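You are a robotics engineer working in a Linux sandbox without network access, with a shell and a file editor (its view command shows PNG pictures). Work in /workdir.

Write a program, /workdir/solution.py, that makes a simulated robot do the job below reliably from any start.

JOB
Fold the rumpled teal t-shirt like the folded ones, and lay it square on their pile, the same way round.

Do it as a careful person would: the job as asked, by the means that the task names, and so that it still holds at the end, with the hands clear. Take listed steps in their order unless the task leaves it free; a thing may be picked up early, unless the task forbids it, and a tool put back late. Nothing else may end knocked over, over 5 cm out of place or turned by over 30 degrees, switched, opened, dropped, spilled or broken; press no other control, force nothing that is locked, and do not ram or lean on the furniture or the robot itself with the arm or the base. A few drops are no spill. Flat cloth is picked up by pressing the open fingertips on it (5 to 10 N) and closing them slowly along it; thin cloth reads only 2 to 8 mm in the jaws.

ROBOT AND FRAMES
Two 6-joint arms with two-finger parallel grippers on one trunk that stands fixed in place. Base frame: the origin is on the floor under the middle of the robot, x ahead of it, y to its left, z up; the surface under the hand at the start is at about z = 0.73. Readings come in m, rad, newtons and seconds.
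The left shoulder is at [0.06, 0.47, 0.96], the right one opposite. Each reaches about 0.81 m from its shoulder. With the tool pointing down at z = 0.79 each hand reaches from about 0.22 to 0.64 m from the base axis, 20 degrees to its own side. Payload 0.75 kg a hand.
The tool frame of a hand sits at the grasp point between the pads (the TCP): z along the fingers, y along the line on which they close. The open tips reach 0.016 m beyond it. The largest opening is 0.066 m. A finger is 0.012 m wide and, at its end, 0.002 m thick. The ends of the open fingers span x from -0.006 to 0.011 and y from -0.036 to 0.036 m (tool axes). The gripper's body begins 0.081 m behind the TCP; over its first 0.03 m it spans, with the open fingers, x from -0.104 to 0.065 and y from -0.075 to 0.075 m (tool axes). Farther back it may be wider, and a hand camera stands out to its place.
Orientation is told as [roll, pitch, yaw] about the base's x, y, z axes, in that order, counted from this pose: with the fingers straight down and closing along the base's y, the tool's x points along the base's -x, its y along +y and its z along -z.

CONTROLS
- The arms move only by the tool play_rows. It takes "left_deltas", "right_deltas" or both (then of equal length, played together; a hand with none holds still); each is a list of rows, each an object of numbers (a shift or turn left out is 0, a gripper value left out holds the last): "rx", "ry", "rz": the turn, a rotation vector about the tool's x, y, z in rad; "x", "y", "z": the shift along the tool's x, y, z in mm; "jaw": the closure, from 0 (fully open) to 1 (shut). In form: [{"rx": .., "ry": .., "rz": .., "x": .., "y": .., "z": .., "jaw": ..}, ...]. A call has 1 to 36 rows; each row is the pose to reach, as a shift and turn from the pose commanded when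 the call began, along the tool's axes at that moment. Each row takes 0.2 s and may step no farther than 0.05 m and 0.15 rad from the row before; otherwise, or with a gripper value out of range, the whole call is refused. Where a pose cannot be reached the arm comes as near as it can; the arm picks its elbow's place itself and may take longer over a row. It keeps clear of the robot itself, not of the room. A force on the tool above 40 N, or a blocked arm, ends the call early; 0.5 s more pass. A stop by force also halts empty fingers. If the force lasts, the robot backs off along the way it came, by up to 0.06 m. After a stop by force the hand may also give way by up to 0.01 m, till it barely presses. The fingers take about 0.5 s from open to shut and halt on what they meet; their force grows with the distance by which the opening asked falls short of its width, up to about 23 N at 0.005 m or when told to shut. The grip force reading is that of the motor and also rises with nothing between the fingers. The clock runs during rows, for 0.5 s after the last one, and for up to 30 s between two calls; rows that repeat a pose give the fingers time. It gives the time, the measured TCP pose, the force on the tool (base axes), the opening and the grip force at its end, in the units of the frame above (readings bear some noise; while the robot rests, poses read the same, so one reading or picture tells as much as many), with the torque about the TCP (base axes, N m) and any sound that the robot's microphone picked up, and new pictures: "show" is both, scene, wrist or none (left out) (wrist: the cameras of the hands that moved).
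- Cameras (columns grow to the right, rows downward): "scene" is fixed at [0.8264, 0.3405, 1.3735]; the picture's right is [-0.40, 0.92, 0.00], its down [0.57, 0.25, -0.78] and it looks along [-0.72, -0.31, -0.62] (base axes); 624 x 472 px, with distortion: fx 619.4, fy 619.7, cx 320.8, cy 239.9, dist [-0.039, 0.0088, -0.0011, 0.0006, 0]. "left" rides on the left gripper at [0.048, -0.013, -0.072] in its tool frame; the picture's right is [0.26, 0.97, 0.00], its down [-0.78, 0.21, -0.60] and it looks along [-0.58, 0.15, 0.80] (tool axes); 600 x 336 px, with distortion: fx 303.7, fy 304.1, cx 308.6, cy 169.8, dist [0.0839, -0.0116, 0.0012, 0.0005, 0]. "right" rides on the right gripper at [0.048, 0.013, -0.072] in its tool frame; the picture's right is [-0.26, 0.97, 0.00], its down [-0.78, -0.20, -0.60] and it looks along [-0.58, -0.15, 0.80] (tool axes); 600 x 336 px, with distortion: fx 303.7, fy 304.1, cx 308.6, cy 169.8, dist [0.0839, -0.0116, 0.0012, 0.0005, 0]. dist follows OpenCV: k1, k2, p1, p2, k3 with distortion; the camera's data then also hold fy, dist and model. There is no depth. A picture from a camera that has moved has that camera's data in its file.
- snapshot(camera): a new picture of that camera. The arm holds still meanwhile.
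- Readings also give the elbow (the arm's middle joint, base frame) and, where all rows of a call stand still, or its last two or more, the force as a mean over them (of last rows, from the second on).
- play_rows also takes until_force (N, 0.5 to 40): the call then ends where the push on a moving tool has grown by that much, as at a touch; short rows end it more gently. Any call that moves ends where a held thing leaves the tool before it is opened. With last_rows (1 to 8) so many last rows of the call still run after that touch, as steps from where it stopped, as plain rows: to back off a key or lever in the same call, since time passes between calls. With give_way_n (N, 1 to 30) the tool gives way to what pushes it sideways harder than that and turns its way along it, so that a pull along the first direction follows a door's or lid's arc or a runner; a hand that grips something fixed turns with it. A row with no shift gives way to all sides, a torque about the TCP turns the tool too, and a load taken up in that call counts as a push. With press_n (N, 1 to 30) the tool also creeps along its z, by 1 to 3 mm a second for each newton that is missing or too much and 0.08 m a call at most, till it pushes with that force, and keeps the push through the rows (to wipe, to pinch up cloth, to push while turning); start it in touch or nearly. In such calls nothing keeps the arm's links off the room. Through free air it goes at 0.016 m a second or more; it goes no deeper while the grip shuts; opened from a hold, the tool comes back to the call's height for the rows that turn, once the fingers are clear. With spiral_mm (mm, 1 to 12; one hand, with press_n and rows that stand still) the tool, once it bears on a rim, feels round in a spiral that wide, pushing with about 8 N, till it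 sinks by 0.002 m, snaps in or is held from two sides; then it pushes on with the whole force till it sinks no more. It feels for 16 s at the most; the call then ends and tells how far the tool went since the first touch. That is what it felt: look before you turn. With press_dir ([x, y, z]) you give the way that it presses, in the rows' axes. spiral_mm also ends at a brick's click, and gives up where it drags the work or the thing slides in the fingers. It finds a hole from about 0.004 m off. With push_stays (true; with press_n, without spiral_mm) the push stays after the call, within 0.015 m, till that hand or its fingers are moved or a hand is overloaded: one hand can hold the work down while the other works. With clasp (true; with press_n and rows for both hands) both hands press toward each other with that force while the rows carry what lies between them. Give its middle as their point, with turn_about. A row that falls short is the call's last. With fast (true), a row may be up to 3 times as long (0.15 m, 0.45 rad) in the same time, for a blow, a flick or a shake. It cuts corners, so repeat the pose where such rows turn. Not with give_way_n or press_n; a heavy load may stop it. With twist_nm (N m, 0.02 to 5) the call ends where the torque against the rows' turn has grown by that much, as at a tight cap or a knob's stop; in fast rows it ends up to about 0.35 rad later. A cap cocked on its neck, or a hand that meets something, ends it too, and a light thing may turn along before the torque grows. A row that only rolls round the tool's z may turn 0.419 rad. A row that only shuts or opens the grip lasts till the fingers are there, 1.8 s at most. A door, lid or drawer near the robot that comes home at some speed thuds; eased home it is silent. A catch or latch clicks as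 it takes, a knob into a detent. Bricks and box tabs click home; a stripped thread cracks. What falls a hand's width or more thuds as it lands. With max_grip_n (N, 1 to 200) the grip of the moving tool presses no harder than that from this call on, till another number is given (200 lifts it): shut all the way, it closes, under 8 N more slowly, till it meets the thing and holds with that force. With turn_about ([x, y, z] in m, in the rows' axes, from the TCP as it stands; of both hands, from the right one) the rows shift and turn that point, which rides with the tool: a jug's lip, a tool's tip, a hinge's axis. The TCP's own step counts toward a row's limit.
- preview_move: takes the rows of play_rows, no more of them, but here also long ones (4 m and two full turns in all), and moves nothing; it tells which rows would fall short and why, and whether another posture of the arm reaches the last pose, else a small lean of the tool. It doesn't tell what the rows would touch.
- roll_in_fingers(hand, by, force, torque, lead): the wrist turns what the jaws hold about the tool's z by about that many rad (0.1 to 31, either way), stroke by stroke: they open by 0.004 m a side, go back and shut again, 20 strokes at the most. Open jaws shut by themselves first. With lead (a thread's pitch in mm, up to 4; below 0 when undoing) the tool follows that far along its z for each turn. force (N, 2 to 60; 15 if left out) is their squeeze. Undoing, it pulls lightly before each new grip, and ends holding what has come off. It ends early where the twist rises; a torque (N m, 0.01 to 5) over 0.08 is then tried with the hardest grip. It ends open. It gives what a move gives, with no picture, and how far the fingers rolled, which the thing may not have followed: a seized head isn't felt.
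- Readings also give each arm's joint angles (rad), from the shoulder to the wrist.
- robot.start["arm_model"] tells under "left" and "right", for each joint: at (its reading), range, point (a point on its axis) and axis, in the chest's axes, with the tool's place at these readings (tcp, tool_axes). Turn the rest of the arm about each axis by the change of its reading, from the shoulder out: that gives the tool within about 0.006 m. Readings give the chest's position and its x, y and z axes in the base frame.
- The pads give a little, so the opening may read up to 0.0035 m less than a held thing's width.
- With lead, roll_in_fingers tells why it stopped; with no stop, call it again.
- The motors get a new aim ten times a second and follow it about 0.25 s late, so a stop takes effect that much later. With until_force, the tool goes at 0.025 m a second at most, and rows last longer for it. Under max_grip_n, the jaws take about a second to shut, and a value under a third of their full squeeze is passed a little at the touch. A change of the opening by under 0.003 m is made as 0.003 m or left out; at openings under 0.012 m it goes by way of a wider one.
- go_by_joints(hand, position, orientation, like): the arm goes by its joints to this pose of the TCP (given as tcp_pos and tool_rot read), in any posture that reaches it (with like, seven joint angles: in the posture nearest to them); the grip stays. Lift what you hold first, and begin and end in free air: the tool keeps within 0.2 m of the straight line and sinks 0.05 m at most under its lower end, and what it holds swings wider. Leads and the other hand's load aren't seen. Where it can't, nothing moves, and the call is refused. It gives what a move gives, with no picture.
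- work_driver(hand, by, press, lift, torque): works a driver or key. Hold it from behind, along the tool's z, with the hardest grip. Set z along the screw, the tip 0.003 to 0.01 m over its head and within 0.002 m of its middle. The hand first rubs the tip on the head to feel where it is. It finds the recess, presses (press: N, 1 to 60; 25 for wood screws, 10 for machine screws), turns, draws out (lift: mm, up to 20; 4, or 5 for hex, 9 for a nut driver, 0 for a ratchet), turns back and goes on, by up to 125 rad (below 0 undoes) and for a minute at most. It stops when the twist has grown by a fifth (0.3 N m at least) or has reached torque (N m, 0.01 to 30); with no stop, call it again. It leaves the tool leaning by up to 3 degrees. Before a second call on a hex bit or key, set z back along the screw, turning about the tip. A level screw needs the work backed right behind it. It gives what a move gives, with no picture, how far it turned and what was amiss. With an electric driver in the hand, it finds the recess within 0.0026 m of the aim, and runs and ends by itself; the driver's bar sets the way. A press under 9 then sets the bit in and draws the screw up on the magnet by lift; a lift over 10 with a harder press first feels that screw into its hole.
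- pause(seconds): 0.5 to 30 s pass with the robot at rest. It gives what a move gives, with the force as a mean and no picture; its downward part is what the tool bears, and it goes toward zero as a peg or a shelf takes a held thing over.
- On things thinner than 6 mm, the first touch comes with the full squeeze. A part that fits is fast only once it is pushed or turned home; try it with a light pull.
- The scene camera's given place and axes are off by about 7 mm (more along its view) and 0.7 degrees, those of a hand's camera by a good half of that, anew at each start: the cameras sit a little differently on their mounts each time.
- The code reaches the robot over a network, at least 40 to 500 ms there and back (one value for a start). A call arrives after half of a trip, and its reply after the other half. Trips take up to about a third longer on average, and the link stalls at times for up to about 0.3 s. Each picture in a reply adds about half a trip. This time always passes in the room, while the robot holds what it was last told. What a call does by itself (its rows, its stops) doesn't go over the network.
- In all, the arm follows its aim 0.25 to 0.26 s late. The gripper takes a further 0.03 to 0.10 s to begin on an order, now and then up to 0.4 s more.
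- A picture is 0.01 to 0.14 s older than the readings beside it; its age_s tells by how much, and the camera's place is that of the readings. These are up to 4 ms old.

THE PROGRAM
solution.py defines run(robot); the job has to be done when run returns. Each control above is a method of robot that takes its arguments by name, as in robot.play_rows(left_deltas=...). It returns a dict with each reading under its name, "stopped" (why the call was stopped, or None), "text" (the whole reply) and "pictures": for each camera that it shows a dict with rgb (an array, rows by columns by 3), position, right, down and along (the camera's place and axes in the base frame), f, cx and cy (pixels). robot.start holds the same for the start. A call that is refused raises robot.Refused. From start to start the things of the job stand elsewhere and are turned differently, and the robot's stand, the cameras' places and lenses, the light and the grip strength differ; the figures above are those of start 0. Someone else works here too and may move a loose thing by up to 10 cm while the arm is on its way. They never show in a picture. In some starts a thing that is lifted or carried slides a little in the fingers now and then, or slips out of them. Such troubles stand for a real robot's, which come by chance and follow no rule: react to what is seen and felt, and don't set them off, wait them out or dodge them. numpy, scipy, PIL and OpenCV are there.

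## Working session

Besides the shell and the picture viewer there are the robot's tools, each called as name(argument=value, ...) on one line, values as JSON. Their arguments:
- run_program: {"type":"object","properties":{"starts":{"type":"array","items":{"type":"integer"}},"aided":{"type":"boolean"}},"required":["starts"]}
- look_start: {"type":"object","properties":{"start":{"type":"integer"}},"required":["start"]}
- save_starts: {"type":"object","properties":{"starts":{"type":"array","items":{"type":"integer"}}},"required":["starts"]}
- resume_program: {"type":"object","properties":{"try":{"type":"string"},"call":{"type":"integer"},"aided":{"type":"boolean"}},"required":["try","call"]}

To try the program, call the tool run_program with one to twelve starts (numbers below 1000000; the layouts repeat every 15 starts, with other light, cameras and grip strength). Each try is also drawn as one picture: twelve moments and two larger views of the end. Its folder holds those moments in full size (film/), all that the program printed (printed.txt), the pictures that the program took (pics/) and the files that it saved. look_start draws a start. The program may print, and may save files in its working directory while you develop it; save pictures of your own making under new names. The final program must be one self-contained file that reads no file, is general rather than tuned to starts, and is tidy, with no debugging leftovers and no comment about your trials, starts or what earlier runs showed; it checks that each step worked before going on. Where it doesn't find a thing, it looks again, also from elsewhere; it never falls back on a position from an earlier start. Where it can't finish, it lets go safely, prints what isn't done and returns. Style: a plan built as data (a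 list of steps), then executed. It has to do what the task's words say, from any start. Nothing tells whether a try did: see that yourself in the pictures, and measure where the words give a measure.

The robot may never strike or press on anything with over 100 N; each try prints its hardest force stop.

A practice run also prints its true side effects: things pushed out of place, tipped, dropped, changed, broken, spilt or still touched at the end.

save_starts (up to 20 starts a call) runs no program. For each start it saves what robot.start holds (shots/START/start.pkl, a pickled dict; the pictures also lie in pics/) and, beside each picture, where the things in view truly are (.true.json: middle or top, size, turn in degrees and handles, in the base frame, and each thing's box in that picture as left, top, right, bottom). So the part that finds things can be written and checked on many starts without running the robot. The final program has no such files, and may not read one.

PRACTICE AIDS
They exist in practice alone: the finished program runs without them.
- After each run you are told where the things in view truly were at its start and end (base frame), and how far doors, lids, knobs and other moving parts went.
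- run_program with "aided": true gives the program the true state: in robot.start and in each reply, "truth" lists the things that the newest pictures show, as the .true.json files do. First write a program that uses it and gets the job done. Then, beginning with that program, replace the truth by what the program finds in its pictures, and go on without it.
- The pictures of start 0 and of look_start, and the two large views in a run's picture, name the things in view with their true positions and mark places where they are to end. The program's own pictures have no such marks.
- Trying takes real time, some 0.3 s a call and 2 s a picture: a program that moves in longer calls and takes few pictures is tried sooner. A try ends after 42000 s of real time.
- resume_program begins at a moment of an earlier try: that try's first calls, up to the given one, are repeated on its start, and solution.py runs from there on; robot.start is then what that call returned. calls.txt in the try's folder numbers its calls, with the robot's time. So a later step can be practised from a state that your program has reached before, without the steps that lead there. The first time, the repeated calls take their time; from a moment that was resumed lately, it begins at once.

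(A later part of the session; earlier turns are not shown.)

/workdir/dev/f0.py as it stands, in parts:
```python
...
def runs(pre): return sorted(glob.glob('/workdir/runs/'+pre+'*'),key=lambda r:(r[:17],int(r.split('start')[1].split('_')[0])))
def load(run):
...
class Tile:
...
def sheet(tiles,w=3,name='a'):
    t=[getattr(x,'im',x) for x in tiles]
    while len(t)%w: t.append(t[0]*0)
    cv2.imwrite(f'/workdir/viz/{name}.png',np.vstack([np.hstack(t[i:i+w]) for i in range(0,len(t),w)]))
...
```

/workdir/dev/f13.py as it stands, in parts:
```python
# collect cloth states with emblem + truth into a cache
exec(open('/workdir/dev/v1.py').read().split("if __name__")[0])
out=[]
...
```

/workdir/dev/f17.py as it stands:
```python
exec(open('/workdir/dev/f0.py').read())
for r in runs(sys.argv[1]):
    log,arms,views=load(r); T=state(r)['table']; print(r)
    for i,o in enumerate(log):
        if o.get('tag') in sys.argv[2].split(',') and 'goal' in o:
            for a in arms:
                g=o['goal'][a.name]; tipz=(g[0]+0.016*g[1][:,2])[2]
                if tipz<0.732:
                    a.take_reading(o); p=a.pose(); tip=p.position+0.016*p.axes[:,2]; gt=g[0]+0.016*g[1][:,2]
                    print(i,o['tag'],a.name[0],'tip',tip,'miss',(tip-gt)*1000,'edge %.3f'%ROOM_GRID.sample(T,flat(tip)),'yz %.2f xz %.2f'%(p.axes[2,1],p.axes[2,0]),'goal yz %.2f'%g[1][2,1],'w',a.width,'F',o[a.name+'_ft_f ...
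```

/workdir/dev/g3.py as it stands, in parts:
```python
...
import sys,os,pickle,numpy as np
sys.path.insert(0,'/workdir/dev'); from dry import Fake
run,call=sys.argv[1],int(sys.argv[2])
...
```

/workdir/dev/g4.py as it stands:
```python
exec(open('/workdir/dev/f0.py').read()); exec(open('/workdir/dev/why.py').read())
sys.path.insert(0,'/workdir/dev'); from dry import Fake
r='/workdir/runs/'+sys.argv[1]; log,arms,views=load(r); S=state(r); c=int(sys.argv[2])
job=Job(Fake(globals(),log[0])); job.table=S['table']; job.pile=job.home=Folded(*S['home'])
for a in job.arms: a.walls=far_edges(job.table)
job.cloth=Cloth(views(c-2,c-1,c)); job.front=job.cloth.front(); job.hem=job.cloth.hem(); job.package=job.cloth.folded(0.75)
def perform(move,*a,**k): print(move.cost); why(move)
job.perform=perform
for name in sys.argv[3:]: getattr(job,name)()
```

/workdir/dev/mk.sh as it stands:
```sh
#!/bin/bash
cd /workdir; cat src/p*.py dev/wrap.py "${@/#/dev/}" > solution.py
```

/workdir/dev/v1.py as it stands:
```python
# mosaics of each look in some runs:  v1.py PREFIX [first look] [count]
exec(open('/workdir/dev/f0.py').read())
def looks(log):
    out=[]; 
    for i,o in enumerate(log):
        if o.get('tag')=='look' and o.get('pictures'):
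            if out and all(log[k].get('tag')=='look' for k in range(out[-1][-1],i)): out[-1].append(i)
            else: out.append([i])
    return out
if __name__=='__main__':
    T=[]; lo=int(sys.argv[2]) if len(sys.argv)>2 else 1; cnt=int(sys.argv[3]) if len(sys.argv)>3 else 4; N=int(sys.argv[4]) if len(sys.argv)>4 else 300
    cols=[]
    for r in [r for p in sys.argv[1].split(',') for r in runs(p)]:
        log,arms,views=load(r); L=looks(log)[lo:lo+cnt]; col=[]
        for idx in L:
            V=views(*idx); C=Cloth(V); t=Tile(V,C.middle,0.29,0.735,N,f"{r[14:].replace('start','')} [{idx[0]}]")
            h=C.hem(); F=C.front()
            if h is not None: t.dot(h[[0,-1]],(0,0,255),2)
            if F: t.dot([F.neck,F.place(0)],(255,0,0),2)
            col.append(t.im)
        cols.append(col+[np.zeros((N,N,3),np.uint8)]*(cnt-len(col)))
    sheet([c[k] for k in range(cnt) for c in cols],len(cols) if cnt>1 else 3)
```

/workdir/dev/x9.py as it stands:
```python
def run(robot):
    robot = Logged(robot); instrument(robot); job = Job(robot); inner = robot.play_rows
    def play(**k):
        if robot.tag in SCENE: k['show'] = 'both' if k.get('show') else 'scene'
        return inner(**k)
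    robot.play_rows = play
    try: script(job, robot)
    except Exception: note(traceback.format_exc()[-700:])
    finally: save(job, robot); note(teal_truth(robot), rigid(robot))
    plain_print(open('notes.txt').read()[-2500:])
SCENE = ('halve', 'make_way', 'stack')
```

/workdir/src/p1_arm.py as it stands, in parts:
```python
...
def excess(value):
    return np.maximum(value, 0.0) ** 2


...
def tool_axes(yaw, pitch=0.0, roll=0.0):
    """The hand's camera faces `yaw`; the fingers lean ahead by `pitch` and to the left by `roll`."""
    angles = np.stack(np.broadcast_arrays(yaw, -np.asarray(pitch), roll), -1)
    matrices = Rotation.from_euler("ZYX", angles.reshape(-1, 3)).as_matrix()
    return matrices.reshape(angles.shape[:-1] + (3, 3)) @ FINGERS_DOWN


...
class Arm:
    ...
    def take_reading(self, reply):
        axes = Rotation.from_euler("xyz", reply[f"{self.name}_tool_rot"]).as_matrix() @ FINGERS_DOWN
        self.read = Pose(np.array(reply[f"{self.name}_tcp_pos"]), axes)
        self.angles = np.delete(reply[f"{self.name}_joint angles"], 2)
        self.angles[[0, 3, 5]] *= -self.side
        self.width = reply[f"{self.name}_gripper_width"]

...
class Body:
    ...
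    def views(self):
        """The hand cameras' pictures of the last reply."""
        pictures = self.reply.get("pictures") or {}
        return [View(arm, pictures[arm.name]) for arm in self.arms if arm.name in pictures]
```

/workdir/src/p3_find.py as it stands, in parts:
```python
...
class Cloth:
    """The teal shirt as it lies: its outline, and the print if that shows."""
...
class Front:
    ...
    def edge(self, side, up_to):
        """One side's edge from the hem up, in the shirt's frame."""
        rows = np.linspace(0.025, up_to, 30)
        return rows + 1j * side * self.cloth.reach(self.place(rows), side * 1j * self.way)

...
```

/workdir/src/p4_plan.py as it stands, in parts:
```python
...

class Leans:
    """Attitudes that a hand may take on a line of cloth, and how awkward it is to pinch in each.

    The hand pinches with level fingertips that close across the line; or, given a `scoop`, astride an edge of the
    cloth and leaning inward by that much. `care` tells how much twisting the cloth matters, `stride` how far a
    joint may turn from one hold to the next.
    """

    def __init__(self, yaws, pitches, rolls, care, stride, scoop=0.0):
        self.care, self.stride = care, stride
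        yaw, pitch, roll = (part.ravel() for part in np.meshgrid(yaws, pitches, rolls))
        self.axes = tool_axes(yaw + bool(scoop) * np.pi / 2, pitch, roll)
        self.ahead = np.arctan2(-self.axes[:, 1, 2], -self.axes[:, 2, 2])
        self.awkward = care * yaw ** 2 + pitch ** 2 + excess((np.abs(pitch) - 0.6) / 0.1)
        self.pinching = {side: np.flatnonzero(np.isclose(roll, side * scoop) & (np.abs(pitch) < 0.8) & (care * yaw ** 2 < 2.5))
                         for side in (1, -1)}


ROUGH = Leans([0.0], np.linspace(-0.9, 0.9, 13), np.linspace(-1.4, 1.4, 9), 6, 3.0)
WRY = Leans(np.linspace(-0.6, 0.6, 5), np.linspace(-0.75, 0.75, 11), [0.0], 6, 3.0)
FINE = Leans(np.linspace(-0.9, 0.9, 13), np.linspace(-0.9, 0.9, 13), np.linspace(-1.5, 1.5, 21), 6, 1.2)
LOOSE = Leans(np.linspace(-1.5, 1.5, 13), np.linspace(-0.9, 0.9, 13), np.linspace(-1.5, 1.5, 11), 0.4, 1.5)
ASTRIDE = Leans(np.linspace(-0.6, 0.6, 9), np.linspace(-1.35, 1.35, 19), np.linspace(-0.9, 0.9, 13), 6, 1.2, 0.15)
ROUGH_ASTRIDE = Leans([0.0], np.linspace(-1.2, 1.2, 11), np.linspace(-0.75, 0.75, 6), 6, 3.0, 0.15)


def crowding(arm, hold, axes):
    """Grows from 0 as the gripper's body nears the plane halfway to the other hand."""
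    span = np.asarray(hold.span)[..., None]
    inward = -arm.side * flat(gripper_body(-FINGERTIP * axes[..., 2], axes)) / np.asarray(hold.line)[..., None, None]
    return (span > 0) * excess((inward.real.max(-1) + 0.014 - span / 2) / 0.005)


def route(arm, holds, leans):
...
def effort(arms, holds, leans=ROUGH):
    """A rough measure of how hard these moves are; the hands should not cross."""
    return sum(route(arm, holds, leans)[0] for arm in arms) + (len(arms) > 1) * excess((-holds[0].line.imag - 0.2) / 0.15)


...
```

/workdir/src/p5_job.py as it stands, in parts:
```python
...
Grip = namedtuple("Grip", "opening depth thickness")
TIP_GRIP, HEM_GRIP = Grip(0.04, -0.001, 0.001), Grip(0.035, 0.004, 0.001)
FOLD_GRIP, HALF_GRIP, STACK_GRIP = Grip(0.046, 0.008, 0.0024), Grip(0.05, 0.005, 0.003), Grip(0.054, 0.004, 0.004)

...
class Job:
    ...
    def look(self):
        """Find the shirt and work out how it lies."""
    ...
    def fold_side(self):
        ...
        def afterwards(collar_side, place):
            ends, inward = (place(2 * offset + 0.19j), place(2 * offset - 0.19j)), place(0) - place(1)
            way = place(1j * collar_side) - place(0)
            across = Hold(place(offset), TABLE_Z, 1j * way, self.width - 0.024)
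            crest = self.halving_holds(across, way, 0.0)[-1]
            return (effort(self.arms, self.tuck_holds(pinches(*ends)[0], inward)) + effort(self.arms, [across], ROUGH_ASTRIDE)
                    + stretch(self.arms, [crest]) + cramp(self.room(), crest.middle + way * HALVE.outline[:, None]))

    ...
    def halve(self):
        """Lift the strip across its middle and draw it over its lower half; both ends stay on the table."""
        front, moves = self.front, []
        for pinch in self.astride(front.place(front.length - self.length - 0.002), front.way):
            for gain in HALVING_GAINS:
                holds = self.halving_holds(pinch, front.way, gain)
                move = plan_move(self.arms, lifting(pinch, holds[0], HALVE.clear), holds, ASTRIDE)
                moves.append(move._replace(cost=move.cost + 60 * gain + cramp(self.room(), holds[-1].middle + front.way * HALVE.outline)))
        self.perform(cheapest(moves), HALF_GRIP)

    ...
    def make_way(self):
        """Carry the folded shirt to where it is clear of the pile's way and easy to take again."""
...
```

View /workdir/runs/021_start111/film.png

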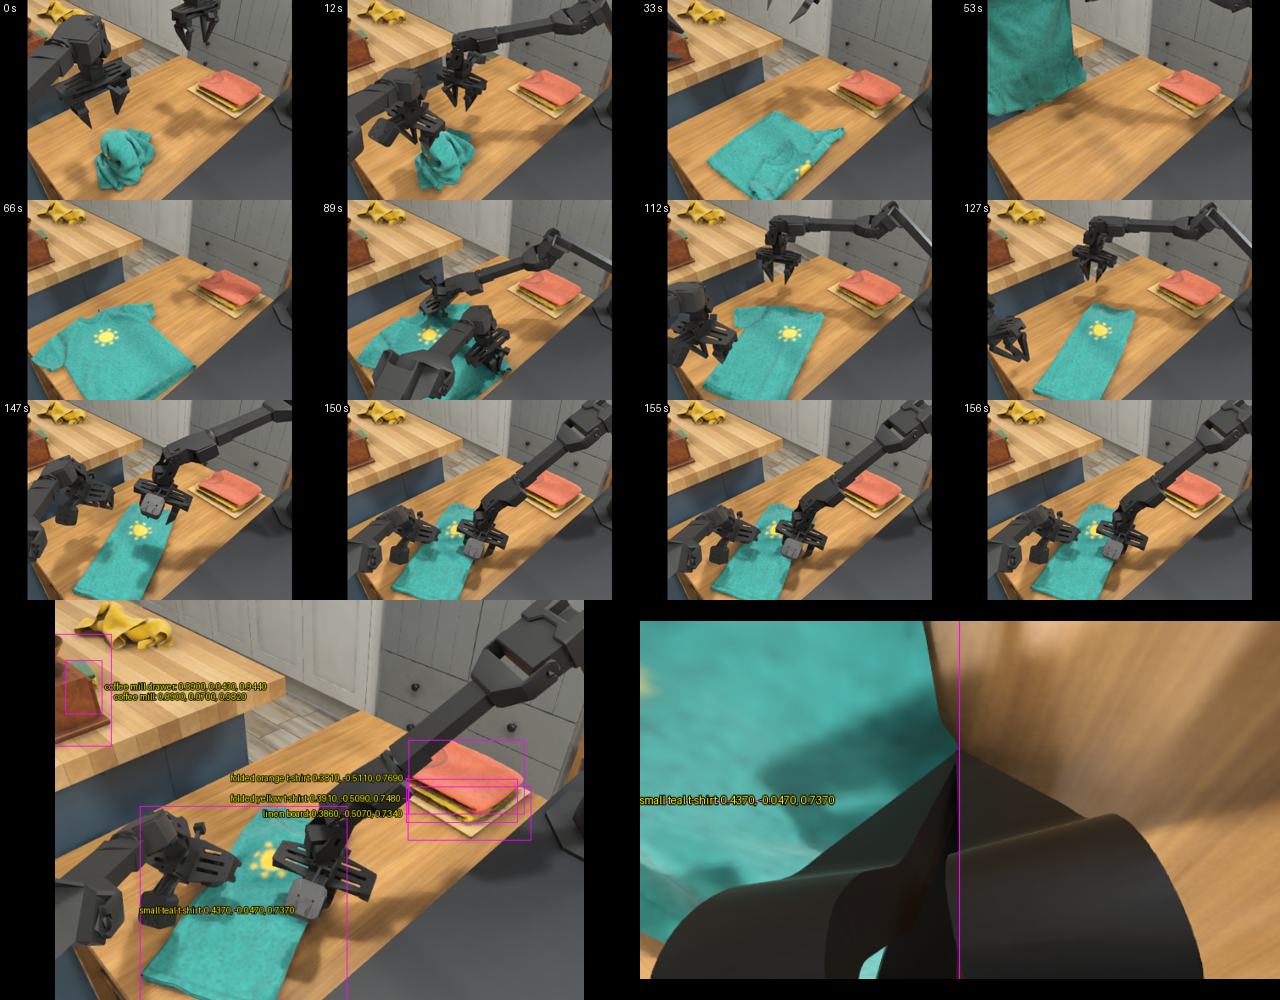

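```bash
cd /workdir; cat > /tmp/ed4.py <<'E'
import sys,re; sys.path.insert(0,'/workdir/dev'); from sub import sub
s=open('/workdir/src/p4_plan.py').read()
a=s.index('class Leans:'); b=s.index('def crowding')
s=s[:a]+'''class Leans:
    """Attitudes that a hand may take on a line of cloth, and how awkward it is to pinch in each.

    The fingers close across the line, or along it where they are `astride` an edge. In the pinch the line between
    their tips has one of the `tilts`. `care` tells how much twisting the cloth matters, `stride` how far a joint
    may turn from one hold to the next.
    """

    def __init__(self, yaws, pitches, rolls, care, stride, tilts=(0.0,), astride=False):
        self.care, self.stride = care, stride
        yaw, pitch, roll = (part.ravel() for part in np.meshgrid(yaws, pitches, rolls))
        self.axes = tool_axes(yaw + astride * np.pi / 2, pitch, roll)
        self.ahead = np.arctan2(-self.axes[:, 1, 2], -self.axes[:, 2, 2])
        self.awkward = care * yaw ** 2 + pitch ** 2 + excess((np.abs(pitch) - 0.6) / 0.1) + 60 * roll ** 2
        self.pinching = {side: np.flatnonzero(np.isclose(roll[:, None], side * np.array(tilts)).any(1)
                                              & (np.abs(pitch) < 0.8) & (care * yaw ** 2 < 2.5)) for side in (1, -1)}


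def spread(most, count):
    return np.linspace(-most, most, count)


ROUGH = Leans([0.0], spread(0.9, 13), spread(1.4, 9), 6, 3.0)
WRY = Leans(spread(0.6, 5), spread(0.75, 11), [0.0], 6, 3.0)
FINE = Leans(spread(0.9, 13), spread(0.9, 13), spread(1.5, 21), 6, 1.2)
LOOSE = Leans(spread(1.5, 13), spread(0.9, 13), spread(1.5, 11), 0.4, 1.5)
THICK = Leans(spread(0.6, 9), spread(0.9, 13), spread(1.2, 17), 6, 1.2, spread(0.3, 5))
ROUGH_THICK = Leans(spread(0.3, 3), spread(0.6, 9), spread(0.3, 5), 6, 3.0, spread(0.3, 5))
ASTRIDE = Leans(spread(0.6, 9), spread(1.35, 19), spread(0.975, 14), 6, 1.2, [0.075], True)
ROUGH_ASTRIDE = Leans([0.0], spread(1.2, 11), [-0.675, -0.375, -0.075, 0.075, 0.375, 0.675], 6, 3.0, [0.075], True)


'''+s[b:]
s=s.replace('def spread(','def fan(').replace('spread(','fan(')
open('/workdir/src/p4_plan.py','w').write(s)
sub('p5_job.py',[
('HALVE.clear), holds, ASTRIDE)','HALVE.clear), holds, THICK)'),
('effort(self.arms, [across], ROUGH_ASTRIDE)','effort(self.arms, [across], ROUGH_THICK)'),
('Grip(0.05, 0.005, 0.003), Grip(0.054, 0.004, 0.004)','Grip(0.055, 0.008, 0.003), Grip(0.054, 0.002, 0.004)'),
])
E
python /tmp/ed4.py; python dev/g4.py 020_start111 41 halve | cut -c1-170
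cat > dev/y.py <<'E'
def script(job, robot):
    job.look(); job.halve(); job.look()
    if job.package is None: return
    job.make_way(); job.look()
E
bash dev/mk.sh x7.py x9.py y.py; python dev/g3.py 020_start111 41 1 2>&1 | tail -4 | cut -c1-200
```

```text
31.010458725219518
     (0.41-0.04j) 0.73 27 l strain 0.4 crowd 0.0 z[-0.07 -0.45 -0.89] x[-0.4 -0.8] | r strain 0.0 crowd 0.0 z[ 0.3   0.14 -0.94] x[-0.6 -0.8] | gap 0.180
     (0.41-0.04j) 0.83 27 l strain 0.0 crowd 0.0 z[-0.07 -0.45 -0.89] x[-0.4 -0.8] | r strain 0.0 crowd 0.0 z[ 0.3   0.14 -0.94] x[-0.6 -0.8] | gap 0.180
     (0.43-0.07j) 0.83 27 l strain 0.0 crowd 0.0 z[ 0.04 -0.67 -0.74] x[-0.5 -0.7] | r strain 0.0 crowd 0.0 z[ 0.3   0.14 -0.94] x[-0.6 -0.8] | gap 0.182
     (0.45-0.11j) 0.86 27 l strain 0.0 crowd 0.0 z[ 0.17 -0.71 -0.68] x[-0.5 -0.7] | r strain 0.0 crowd 0.0 z[ 0.43 -0.16 -0.89] x[-0.6 -0.8] | gap 0.181
     (0.47-0.15j) 0.89 27 l strain 0.0 crowd 0.0 z[ 0.23 -0.9  -0.36] x[-0.6 -0.4] | r strain 0.0 crowd 0.0 z[ 0.43 -0.16 -0.89] x[-0.6 -0.8] | gap 0.184
     (0.44-0.09j) 0.89 27 l strain 0.0 crowd 0.0 z[ 0.06 -0.73 -0.68] x[-0.6 -0.6] | r strain 0.0 crowd 0.0 z[ 0.43 -0.16 -0.89] x[-0.6 -0.8] | gap 0.185
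     (0.41-0.03j) 0.86 27 l strain 0.0 crowd 0.0 z[ 0.04 -0.67 -0.74] x[-0.5 -0.7] | r strain 0.0 crowd 0.0 z[ 0.43 -0.16 -0.89] x[-0.6 -0.8] | gap 0.184
     (0.38+0.04j) 0.80 27 l strain 0.0 crowd 0.0 z[-0.07 -0.45 -0.89] x[-0.4 -0.8] | r strain 0.0 crowd 0.0 z[ 0.07  0.45 -0.89] x[-0.4 -0.8] | gap 0.184
     (0.34+0.11j) 0.77 27 l strain 0.0 crowd 0.0 z[-0.07 -0.45 -0.89] x[-0.4 -0.8] | r strain 1.3 crowd 0.0 z[-0.23  0.76 -0.6 ] x[-0.3 -0.6] | gap 0.183
     (0.32+0.14j) 0.76 27 l strain 0.0 crowd 0.0 z[-0.07 -0.45 -0.89] x[-0.4 -0.8] | r strain 15.8 crowd 0.0 z[-0.23  0.76 -0.6 ] x[-0.3 -0.6] | gap 0.183
  [27] 0min A 0.039 pkg 0.272x0.178 out 0.016
{'centre': [0.429, -0.05, 0.737], 'corners': [[0.238, 0.105, 0.732], [0.437, -0.252, 0.736], [0.59, -0.18, 0.746], [0.409, 0.19, 0.74]], 'top_z': 0.756, 'neck': [0.518, -0.224, 0.732]} 

bad 0
```

```bash
cd /workdir; cat > dev/y.py <<'E'
def script(job, robot):
    global HALVING_GAINS
    HALVING_GAINS = (0.075,)
    job.look(); job.halve(); job.look()
    if job.package is None: return
    job.make_way(); job.look()
E
bash dev/mk.sh x7.py x9.py y.py; python dev/g3.py 020_start111 41 1 2>&1 | tail -12 | cut -c1-200
```

```text
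  [4] 0min A 0.080 L 0.434 half 0.093 0.100 unev 0.003 0.004 emb 0.001
    cost 22.8 [0.41-0.04j 0.33+0.12j] [27. 27.]
    grip [0.003, 0.003]
    held [0.003, 0.003]
  [14] 0min A 0.045 pkg 0.223x0.221 out 0.007
    cost 1.6 [0.54+0.01j 0.47+0.04j] [74. 84.]
    grip [0.003, 0.003]
    held [0.003, 0.003]
  [27] 0min A 0.039 pkg 0.272x0.178 out 0.016
{'centre': [0.429, -0.05, 0.737], 'corners': [[0.238, 0.105, 0.732], [0.437, -0.252, 0.736], [0.59, -0.18, 0.746], [0.409, 0.19, 0.74]], 'top_z': 0.756, 'neck': [0.518, -0.224, 0.732]} 

bad 0
```

resume_program(try="020_start111", call=41, aided=true)

```text
start 111: the program ran to its end; ended at 210 s after 29 calls; force stops 4, the hardest at 52 N; side effects: none; picture: runs/022_start111/film.png
truly, at the start (base frame, m): small teal t-shirt middle [0.402, 0.015, 0.762], its own corners (two of the hem, then the upper outer ends) [[0.325, 0.035, 0.731], [0.396, 0.02, 0.731], [0.419, -0.094, 0.731], [0.373, 0.105, 0.731]], the middle of its top edge [0.475, -0.032, 0.735], 21% lying open; folded orange t-shirt middle [0.381, -0.511, 0.769], turned -91.0 degrees; folded yellow t-shirt middle [0.391, -0.509, 0.748], turned -94.0 degrees; linen board middle [0.386, -0.507, 0.734], turned -92.0 degrees
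truly, at the end (base frame, m): small teal t-shirt middle [0.367, 0.072, 0.742], its own corners (two of the hem, then the upper outer ends) [[0.421, 0.136, 0.733], [0.344, 0.009, 0.732], [0.359, -0.061, 0.731], [0.429, 0.148, 0.736]], the middle of its top edge [0.506, 0.032, 0.732], 48% lying open
truly, parts that move: coffee mill drawer slides from 0 (shut) to 70 (open) mm: -0 at the start, -0 to -0 on the way, -0 at the end
  [3] 0min A 0.080 L 0.434 half 0.092 0.101 unev 0.002 0.004 emb 0.001
    cost 22.4 [0.41-0.04j 0.33+0.12j] [27. 27.]
    grip [0.0032, 0.0014]
    held [0.0031, 0.0014]
  [16] 6min A 0.050 pkg 0.236x0.233 out 0.012
    cost 1.8 [0.4 -0.02j 0.47+0.03j] [28. 78.]
    grip [0.0043, 0.0027]
    held [0.0043, 0.0027]
  [29] 12min A 0.071 pkg 0.268x0.310 out 0.015
{'centre': [0.367, 0.072, 0.742], 'corners': [[0.229, -0.009, 0.752], [0.455, -0.078, 0.739], [0.531, 0.143, 0.746], [0.294, 0.208, 0.759]], 'top_z': 0.782, 'neck': [0.506, 0.032, 0.732]} b[0.386, -0.507]-92 o[0.381, -0.511]-91
```

```bash
cd /workdir; cut -c1-300 runs/022_start111/trace.txt | grep -v look; python dev/f17.py 022_start111 halve,make_way | cut -c1-190; cat > dev/v7.py <<'E'
# scene pictures of a run + look mosaics
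exec(open('/workdir/dev/v1.py').read().split("if __name__")[0])
r=runs(sys.argv[1])[0]; log,arms,views=load(r); T=[]; N=330
L={idx[-1]:idx for idx in looks(log)}; lo=int(sys.argv[2]) if len(sys.argv)>2 else 0
for i,o in enumerate(log):
    if i<lo: continue
    P=o.get('pictures') or {}
    if 'scene' in P and i>0 and min(o[h+'_tcp_pos'][2] for h in ('left','right'))<2:
        im=np.ascontiguousarray(P['scene']['rgb'][:,60:60+472,::-1]); im=cv2.resize(im,(N,N),interpolation=cv2.INTER_AREA); cv2.putText(im,str(i),(5,18),0,0.6,(255,255,255),2); T.append(im)
    if i in L:
        V=views(*L[i]); C=Cloth(V,0.75); T.append(Tile(V,C.middle,0.22,0.75,N,f'[{i}]').im)
sheet(T,5)
E
python dev/v7.py 022_start111 5
```

```text
##   [3] 0min A 0.080 L 0.434 half 0.092 0.101 unev 0.002 0.004 emb 0.001
##     cost 22.4 [0.41-0.04j 0.33+0.12j] [27. 27.]
[4] halve n=21 t=145.2 real=42 l:[0.49  0.01  0.888] e=[-2.648 -2.087  7.834] F=[-17.3, 14.0, -0.6] w=0.0568 r:[ 0.333 -0.077  0.887] e=[ 0.77   3.624 11.252] F=[1.3, 2.3, 4.5] w=0.0546 scene
[5] halve n=4 t=146.7 real=48 l:[0.49  0.01  0.783] e=[ 2.954 -5.47  12.315] F=[1.7, -0.5, 4.3] w=0.0568 r:[ 0.333 -0.077  0.782] e=[ 2.45   5.415 10.775] F=[1.1, 1.3, 4.0] w=0.0546 scene right left
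[6] halve n=5 t=149.1 real=81 l:[0.49 0.01 0.74] e=[  5.25  -11.012  20.921] F=[4.7, -3.8, 11.8] w=0.0032 r:[ 0.333 -0.077  0.739] e=[-8.153 17.626 19.918] F=[-12.7, -2.6, 18.2] w=0.0 scene
[7] halve n=5 t=150.7 real=117 r:[ 0.333 -0.077  0.735] e=[13.514  2.301 28.852] F=[0.0, 1.7, 0.4] w=0.0427 stopped:stopped in row 5 (right hand): the force on the tool passed its limit at 40 N (the readings are from after the stop); the commanded pose is now the measured one stops so far:1, the har
[8] halve n=1 t=151.7 real=138 r:[ 0.344 -0.08   0.753] e=[-0.93  -0.855  0.02 ] F=[-1.7, -3.1, 0.5] w=0.0 stops so far:1, the hardest at 40 N scene
[9] halve n=5 t=153.2 real=166 r:[ 0.333 -0.077  0.731] e=[ 5.847 -3.332 22.202] F=[-0.4, 0.5, 4.4] w=0.0547 stopped:stopped in row 5 (right hand): the force on the tool passed its limit at 40 N (the readings are from after the stop); the commanded pose is now the measured one stops so far:2, the ha
[10] halve n=1 t=154.4 real=186 r:[ 0.339 -0.08   0.753] e=[-1.448  0.752  0.033] F=[0.3, 0.6, 1.2] w=0.0014 stops so far:2, the hardest at 40 N scene
##     grip [0.0032, 0.0014]
[11] halve n=11 t=157.6 real=234 l:[ 0.55  -0.106  0.889] e=[ 0.379 -7.341 35.051] F=[-9.5, 10.0, 5.0] w=0.0031 r:[ 0.392 -0.198  0.899] e=[-4.209  1.233 -8.242] F=[6.8, 9.5, -4.2] w=0.0014 stops so far:2, the hardest at 40 N scene
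[12] halve n=17 t=161.7 real=292 l:[0.41  0.171 0.769] e=[  1.37  -12.954   8.519] F=[8.9, -5.7, -5.5] w=0.0031 r:[0.257 0.072 0.765] e=[ 0.448 -2.033  3.924] F=[-5.3, -9.5, 5.8] w=0.0014 stops so far:2, the hardest at 40 N scene
##     held [0.0031, 0.0014]
[13] halve n=6 t=163.9 real=320 l:[0.404 0.185 0.909] e=[-2.534 -6.36   6.483] F=[-0.7, -1.6, -6.8] w=0.0299 r:[0.25  0.086 0.905] e=[ -1.165  -3.935 -18.355] F=[-1.6, -2.0, -7.1] w=0.0304 stops so far:2, the hardest at 40 N scene
##   [16] 6min A 0.050 pkg 0.236x0.233 out 0.012
##     cost 1.8 [0.4 -0.02j 0.47+0.03j] [28. 78.]
[17] make_way n=28 t=181.6 real=361 l:[0.497 0.03  0.888] e=[ 2.734 -4.936 29.868] F=[-15.0, 14.1, -0.3] w=0.0541 r:[ 0.307 -0.076  0.886] e=[1.51  0.413 7.853] F=[2.0, 3.3, 3.6] w=0.0541 stops so far:2, the hardest at 40 N scene
[18] make_way n=4 t=183.0 real=366 l:[0.497 0.03  0.783] e=[  8.853 -10.778  33.88 ] F=[0.9, -0.6, 3.5] w=0.0541 r:[ 0.307 -0.076  0.781] e=[ 2.912  3.206 10.041] F=[1.1, 3.0, 3.0] w=0.0541 stops so far:2, the hardest at 40 N scene right left
[19] make_way n=5 t=184.9 real=395 l:[0.497 0.03  0.746] e=[  6.906 -18.248  39.029] F=[3.0, -5.3, 1.5] w=0.0049 r:[ 0.307 -0.076  0.744] e=[ 1.809  3.599 14.842] F=[2.4, 3.4, -0.3] w=0.0415 stopped:stopped in row 5 (right hand): the force on the tool passed its limit at 52 N (the readings are from 
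[20] make_way n=1 t=186.0 real=422 l:[0.495 0.023 0.751] e=[-0.237  0.121  0.461] F=[-9.7, 6.0, 2.7] w=0.0043 r:[ 0.306 -0.076  0.749] e=[-0.122 -0.82   0.42 ] F=[6.5, 8.0, 0.9] w=0.0034 stops so far:3, the hardest at 52 N scene
[21] make_way n=5 t=188.1 real=469 r:[ 0.307 -0.076  0.74 ] e=[-1.083  0.548  8.908] F=[-2.8, -5.4, 8.3] w=0.0032 stops so far:3, the hardest at 52 N scene
[22] make_way n=5 t=189.9 real=508 r:[ 0.307 -0.076  0.736] e=[-2.262 -0.966 12.624] F=[1.7, 0.8, 0.0] w=0.0405 stopped:stopped in row 5 (right hand): the force on the tool passed its limit at 49 N (the readings are from after the stop); the commanded pose is now the measured one stops so far:4, the
[23] make_way n=1 t=190.9 real=533 r:[ 0.305 -0.077  0.748] e=[ 0.067 -0.011  0.639] F=[1.5, 1.0, 1.4] w=0.0027 stops so far:4, the hardest at 52 N scene
##     grip [0.0043, 0.0027]
[24] make_way n=16 t=194.8 real=606 l:[0.319 0.17  0.974] e=[ 1.39  -3.055 -3.414] F=[11.3, -11.8, 0.4] w=0.0043 r:[ 0.274 -0.042  0.974] e=[-4.92  -1.091  2.807] F=[-9.1, -10.8, -3.5] w=0.0027 stops so far:4, the hardest at 52 N scene
[25] make_way n=9 t=197.3 real=654 l:[0.491 0.134 0.766] e=[ 1.007 -4.162 13.993] F=[-6.3, 3.7, 3.1] w=0.0043 r:[ 0.448 -0.079  0.765] e=[-5.202  3.44   4.495] F=[-6.2, -4.2, 3.1] w=0.0027 stops so far:4, the hardest at 52 N scene
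##     held [0.0043, 0.0027]
[26] make_way n=6 t=199.9 real=690 l:[0.506 0.131 0.906] e=[ -0.244   0.758 -13.065] F=[-2.3, -0.8, -5.6] w=0.0303 r:[ 0.463 -0.082  0.905] e=[ -4.478  -0.581 -22.32 ] F=[1.1, -0.3, -4.7] w=0.0298 stops so far:4, the hardest at 52 N scene
##   [29] 12min A 0.071 pkg 0.268x0.310 out 0.015
## {'centre': [0.367, 0.072, 0.742], 'corners': [[0.229, -0.009, 0.752], [0.455, -0.078, 0.739], [0.531, 0.143, 0.746], [0.294, 0.208, 0.759]], 'top_z': 0.782, 'neck': [0.506, 0.032, 0.732]} b[0.386, -0.507]-92 o[0.381, -0.511]-91
/workdir/runs/022_start111
6 halve l tip [ 0.492 -0.003  0.734] miss [ 2.763 -5.788  8.804] edge 0.225 yz -0.17 xz 0.44 goal yz -0.13 w 0.0032 F [4.7, -3.8, 11.8]
6 halve r tip [ 0.328 -0.062  0.734] miss [-9.61  12.897  9.335] edge 0.164 yz -0.14 xz -0.33 goal yz -0.14 w 0.0 F [-12.7, -2.6, 18.2]
7 halve l tip [ 0.491 -0.003  0.735] miss [ 2.398 -6.272  9.593] edge 0.225 yz -0.17 xz 0.44 goal yz -0.13 w 0.0032 F [-9.4, 7.3, 2.5]
7 halve r tip [ 0.349 -0.078  0.739] miss [11.568 -2.972 18.225] edge 0.185 yz -0.16 xz -0.33 goal yz -0.14 w 0.0427 F [0.0, 1.7, 0.4]
8 halve l tip [ 0.492 -0.004  0.735] miss [ 2.504 -6.482  9.902] edge 0.226 yz -0.17 xz 0.44 goal yz -0.13 w 0.0032 F [-9.1, 6.7, 2.1]
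9 halve l tip [ 0.491 -0.004  0.736] miss [ 2.385 -6.375 10.095] edge 0.226 yz -0.17 xz 0.44 goal yz -0.13 w 0.0032 F [-10.2, 7.7, 1.5]
9 halve r tip [ 0.344 -0.078  0.738] miss [ 6.371 -3.41  21.957] edge 0.180 yz -0.16 xz -0.30 goal yz -0.14 w 0.0547 F [-0.4, 0.5, 4.4]
10 halve l tip [ 0.491 -0.004  0.736] miss [ 2.172 -6.374 10.594] edge 0.226 yz -0.17 xz 0.44 goal yz -0.13 w 0.0032 F [-9.4, 7.6, 1.0]
19 make_way l tip [0.497 0.017 0.736] miss [-1.321 -8.149  5.489] edge 0.205 yz -0.06 xz -0.36 goal yz -0.07 w 0.0049 F [3.0, -5.3, 1.5]
19 make_way r tip [ 0.307 -0.075  0.733] miss [-0.986  0.573  4.891] edge 0.143 yz -0.08 xz -0.01 goal yz -0.07 w 0.0415 F [2.4, 3.4, -0.3]
21 make_way r tip [ 0.308 -0.075  0.733] miss [-0.684  0.471  8.629] edge 0.144 yz -0.08 xz -0.00 goal yz -0.07 w 0.0032 F [-2.8, -5.4, 8.3]
22 make_way r tip [ 0.306 -0.077  0.732] miss [-1.982 -1.118 12.361] edge 0.142 yz -0.07 xz 0.00 goal yz -0.07 w 0.0405 F [1.7, 0.8, 0.0]
```

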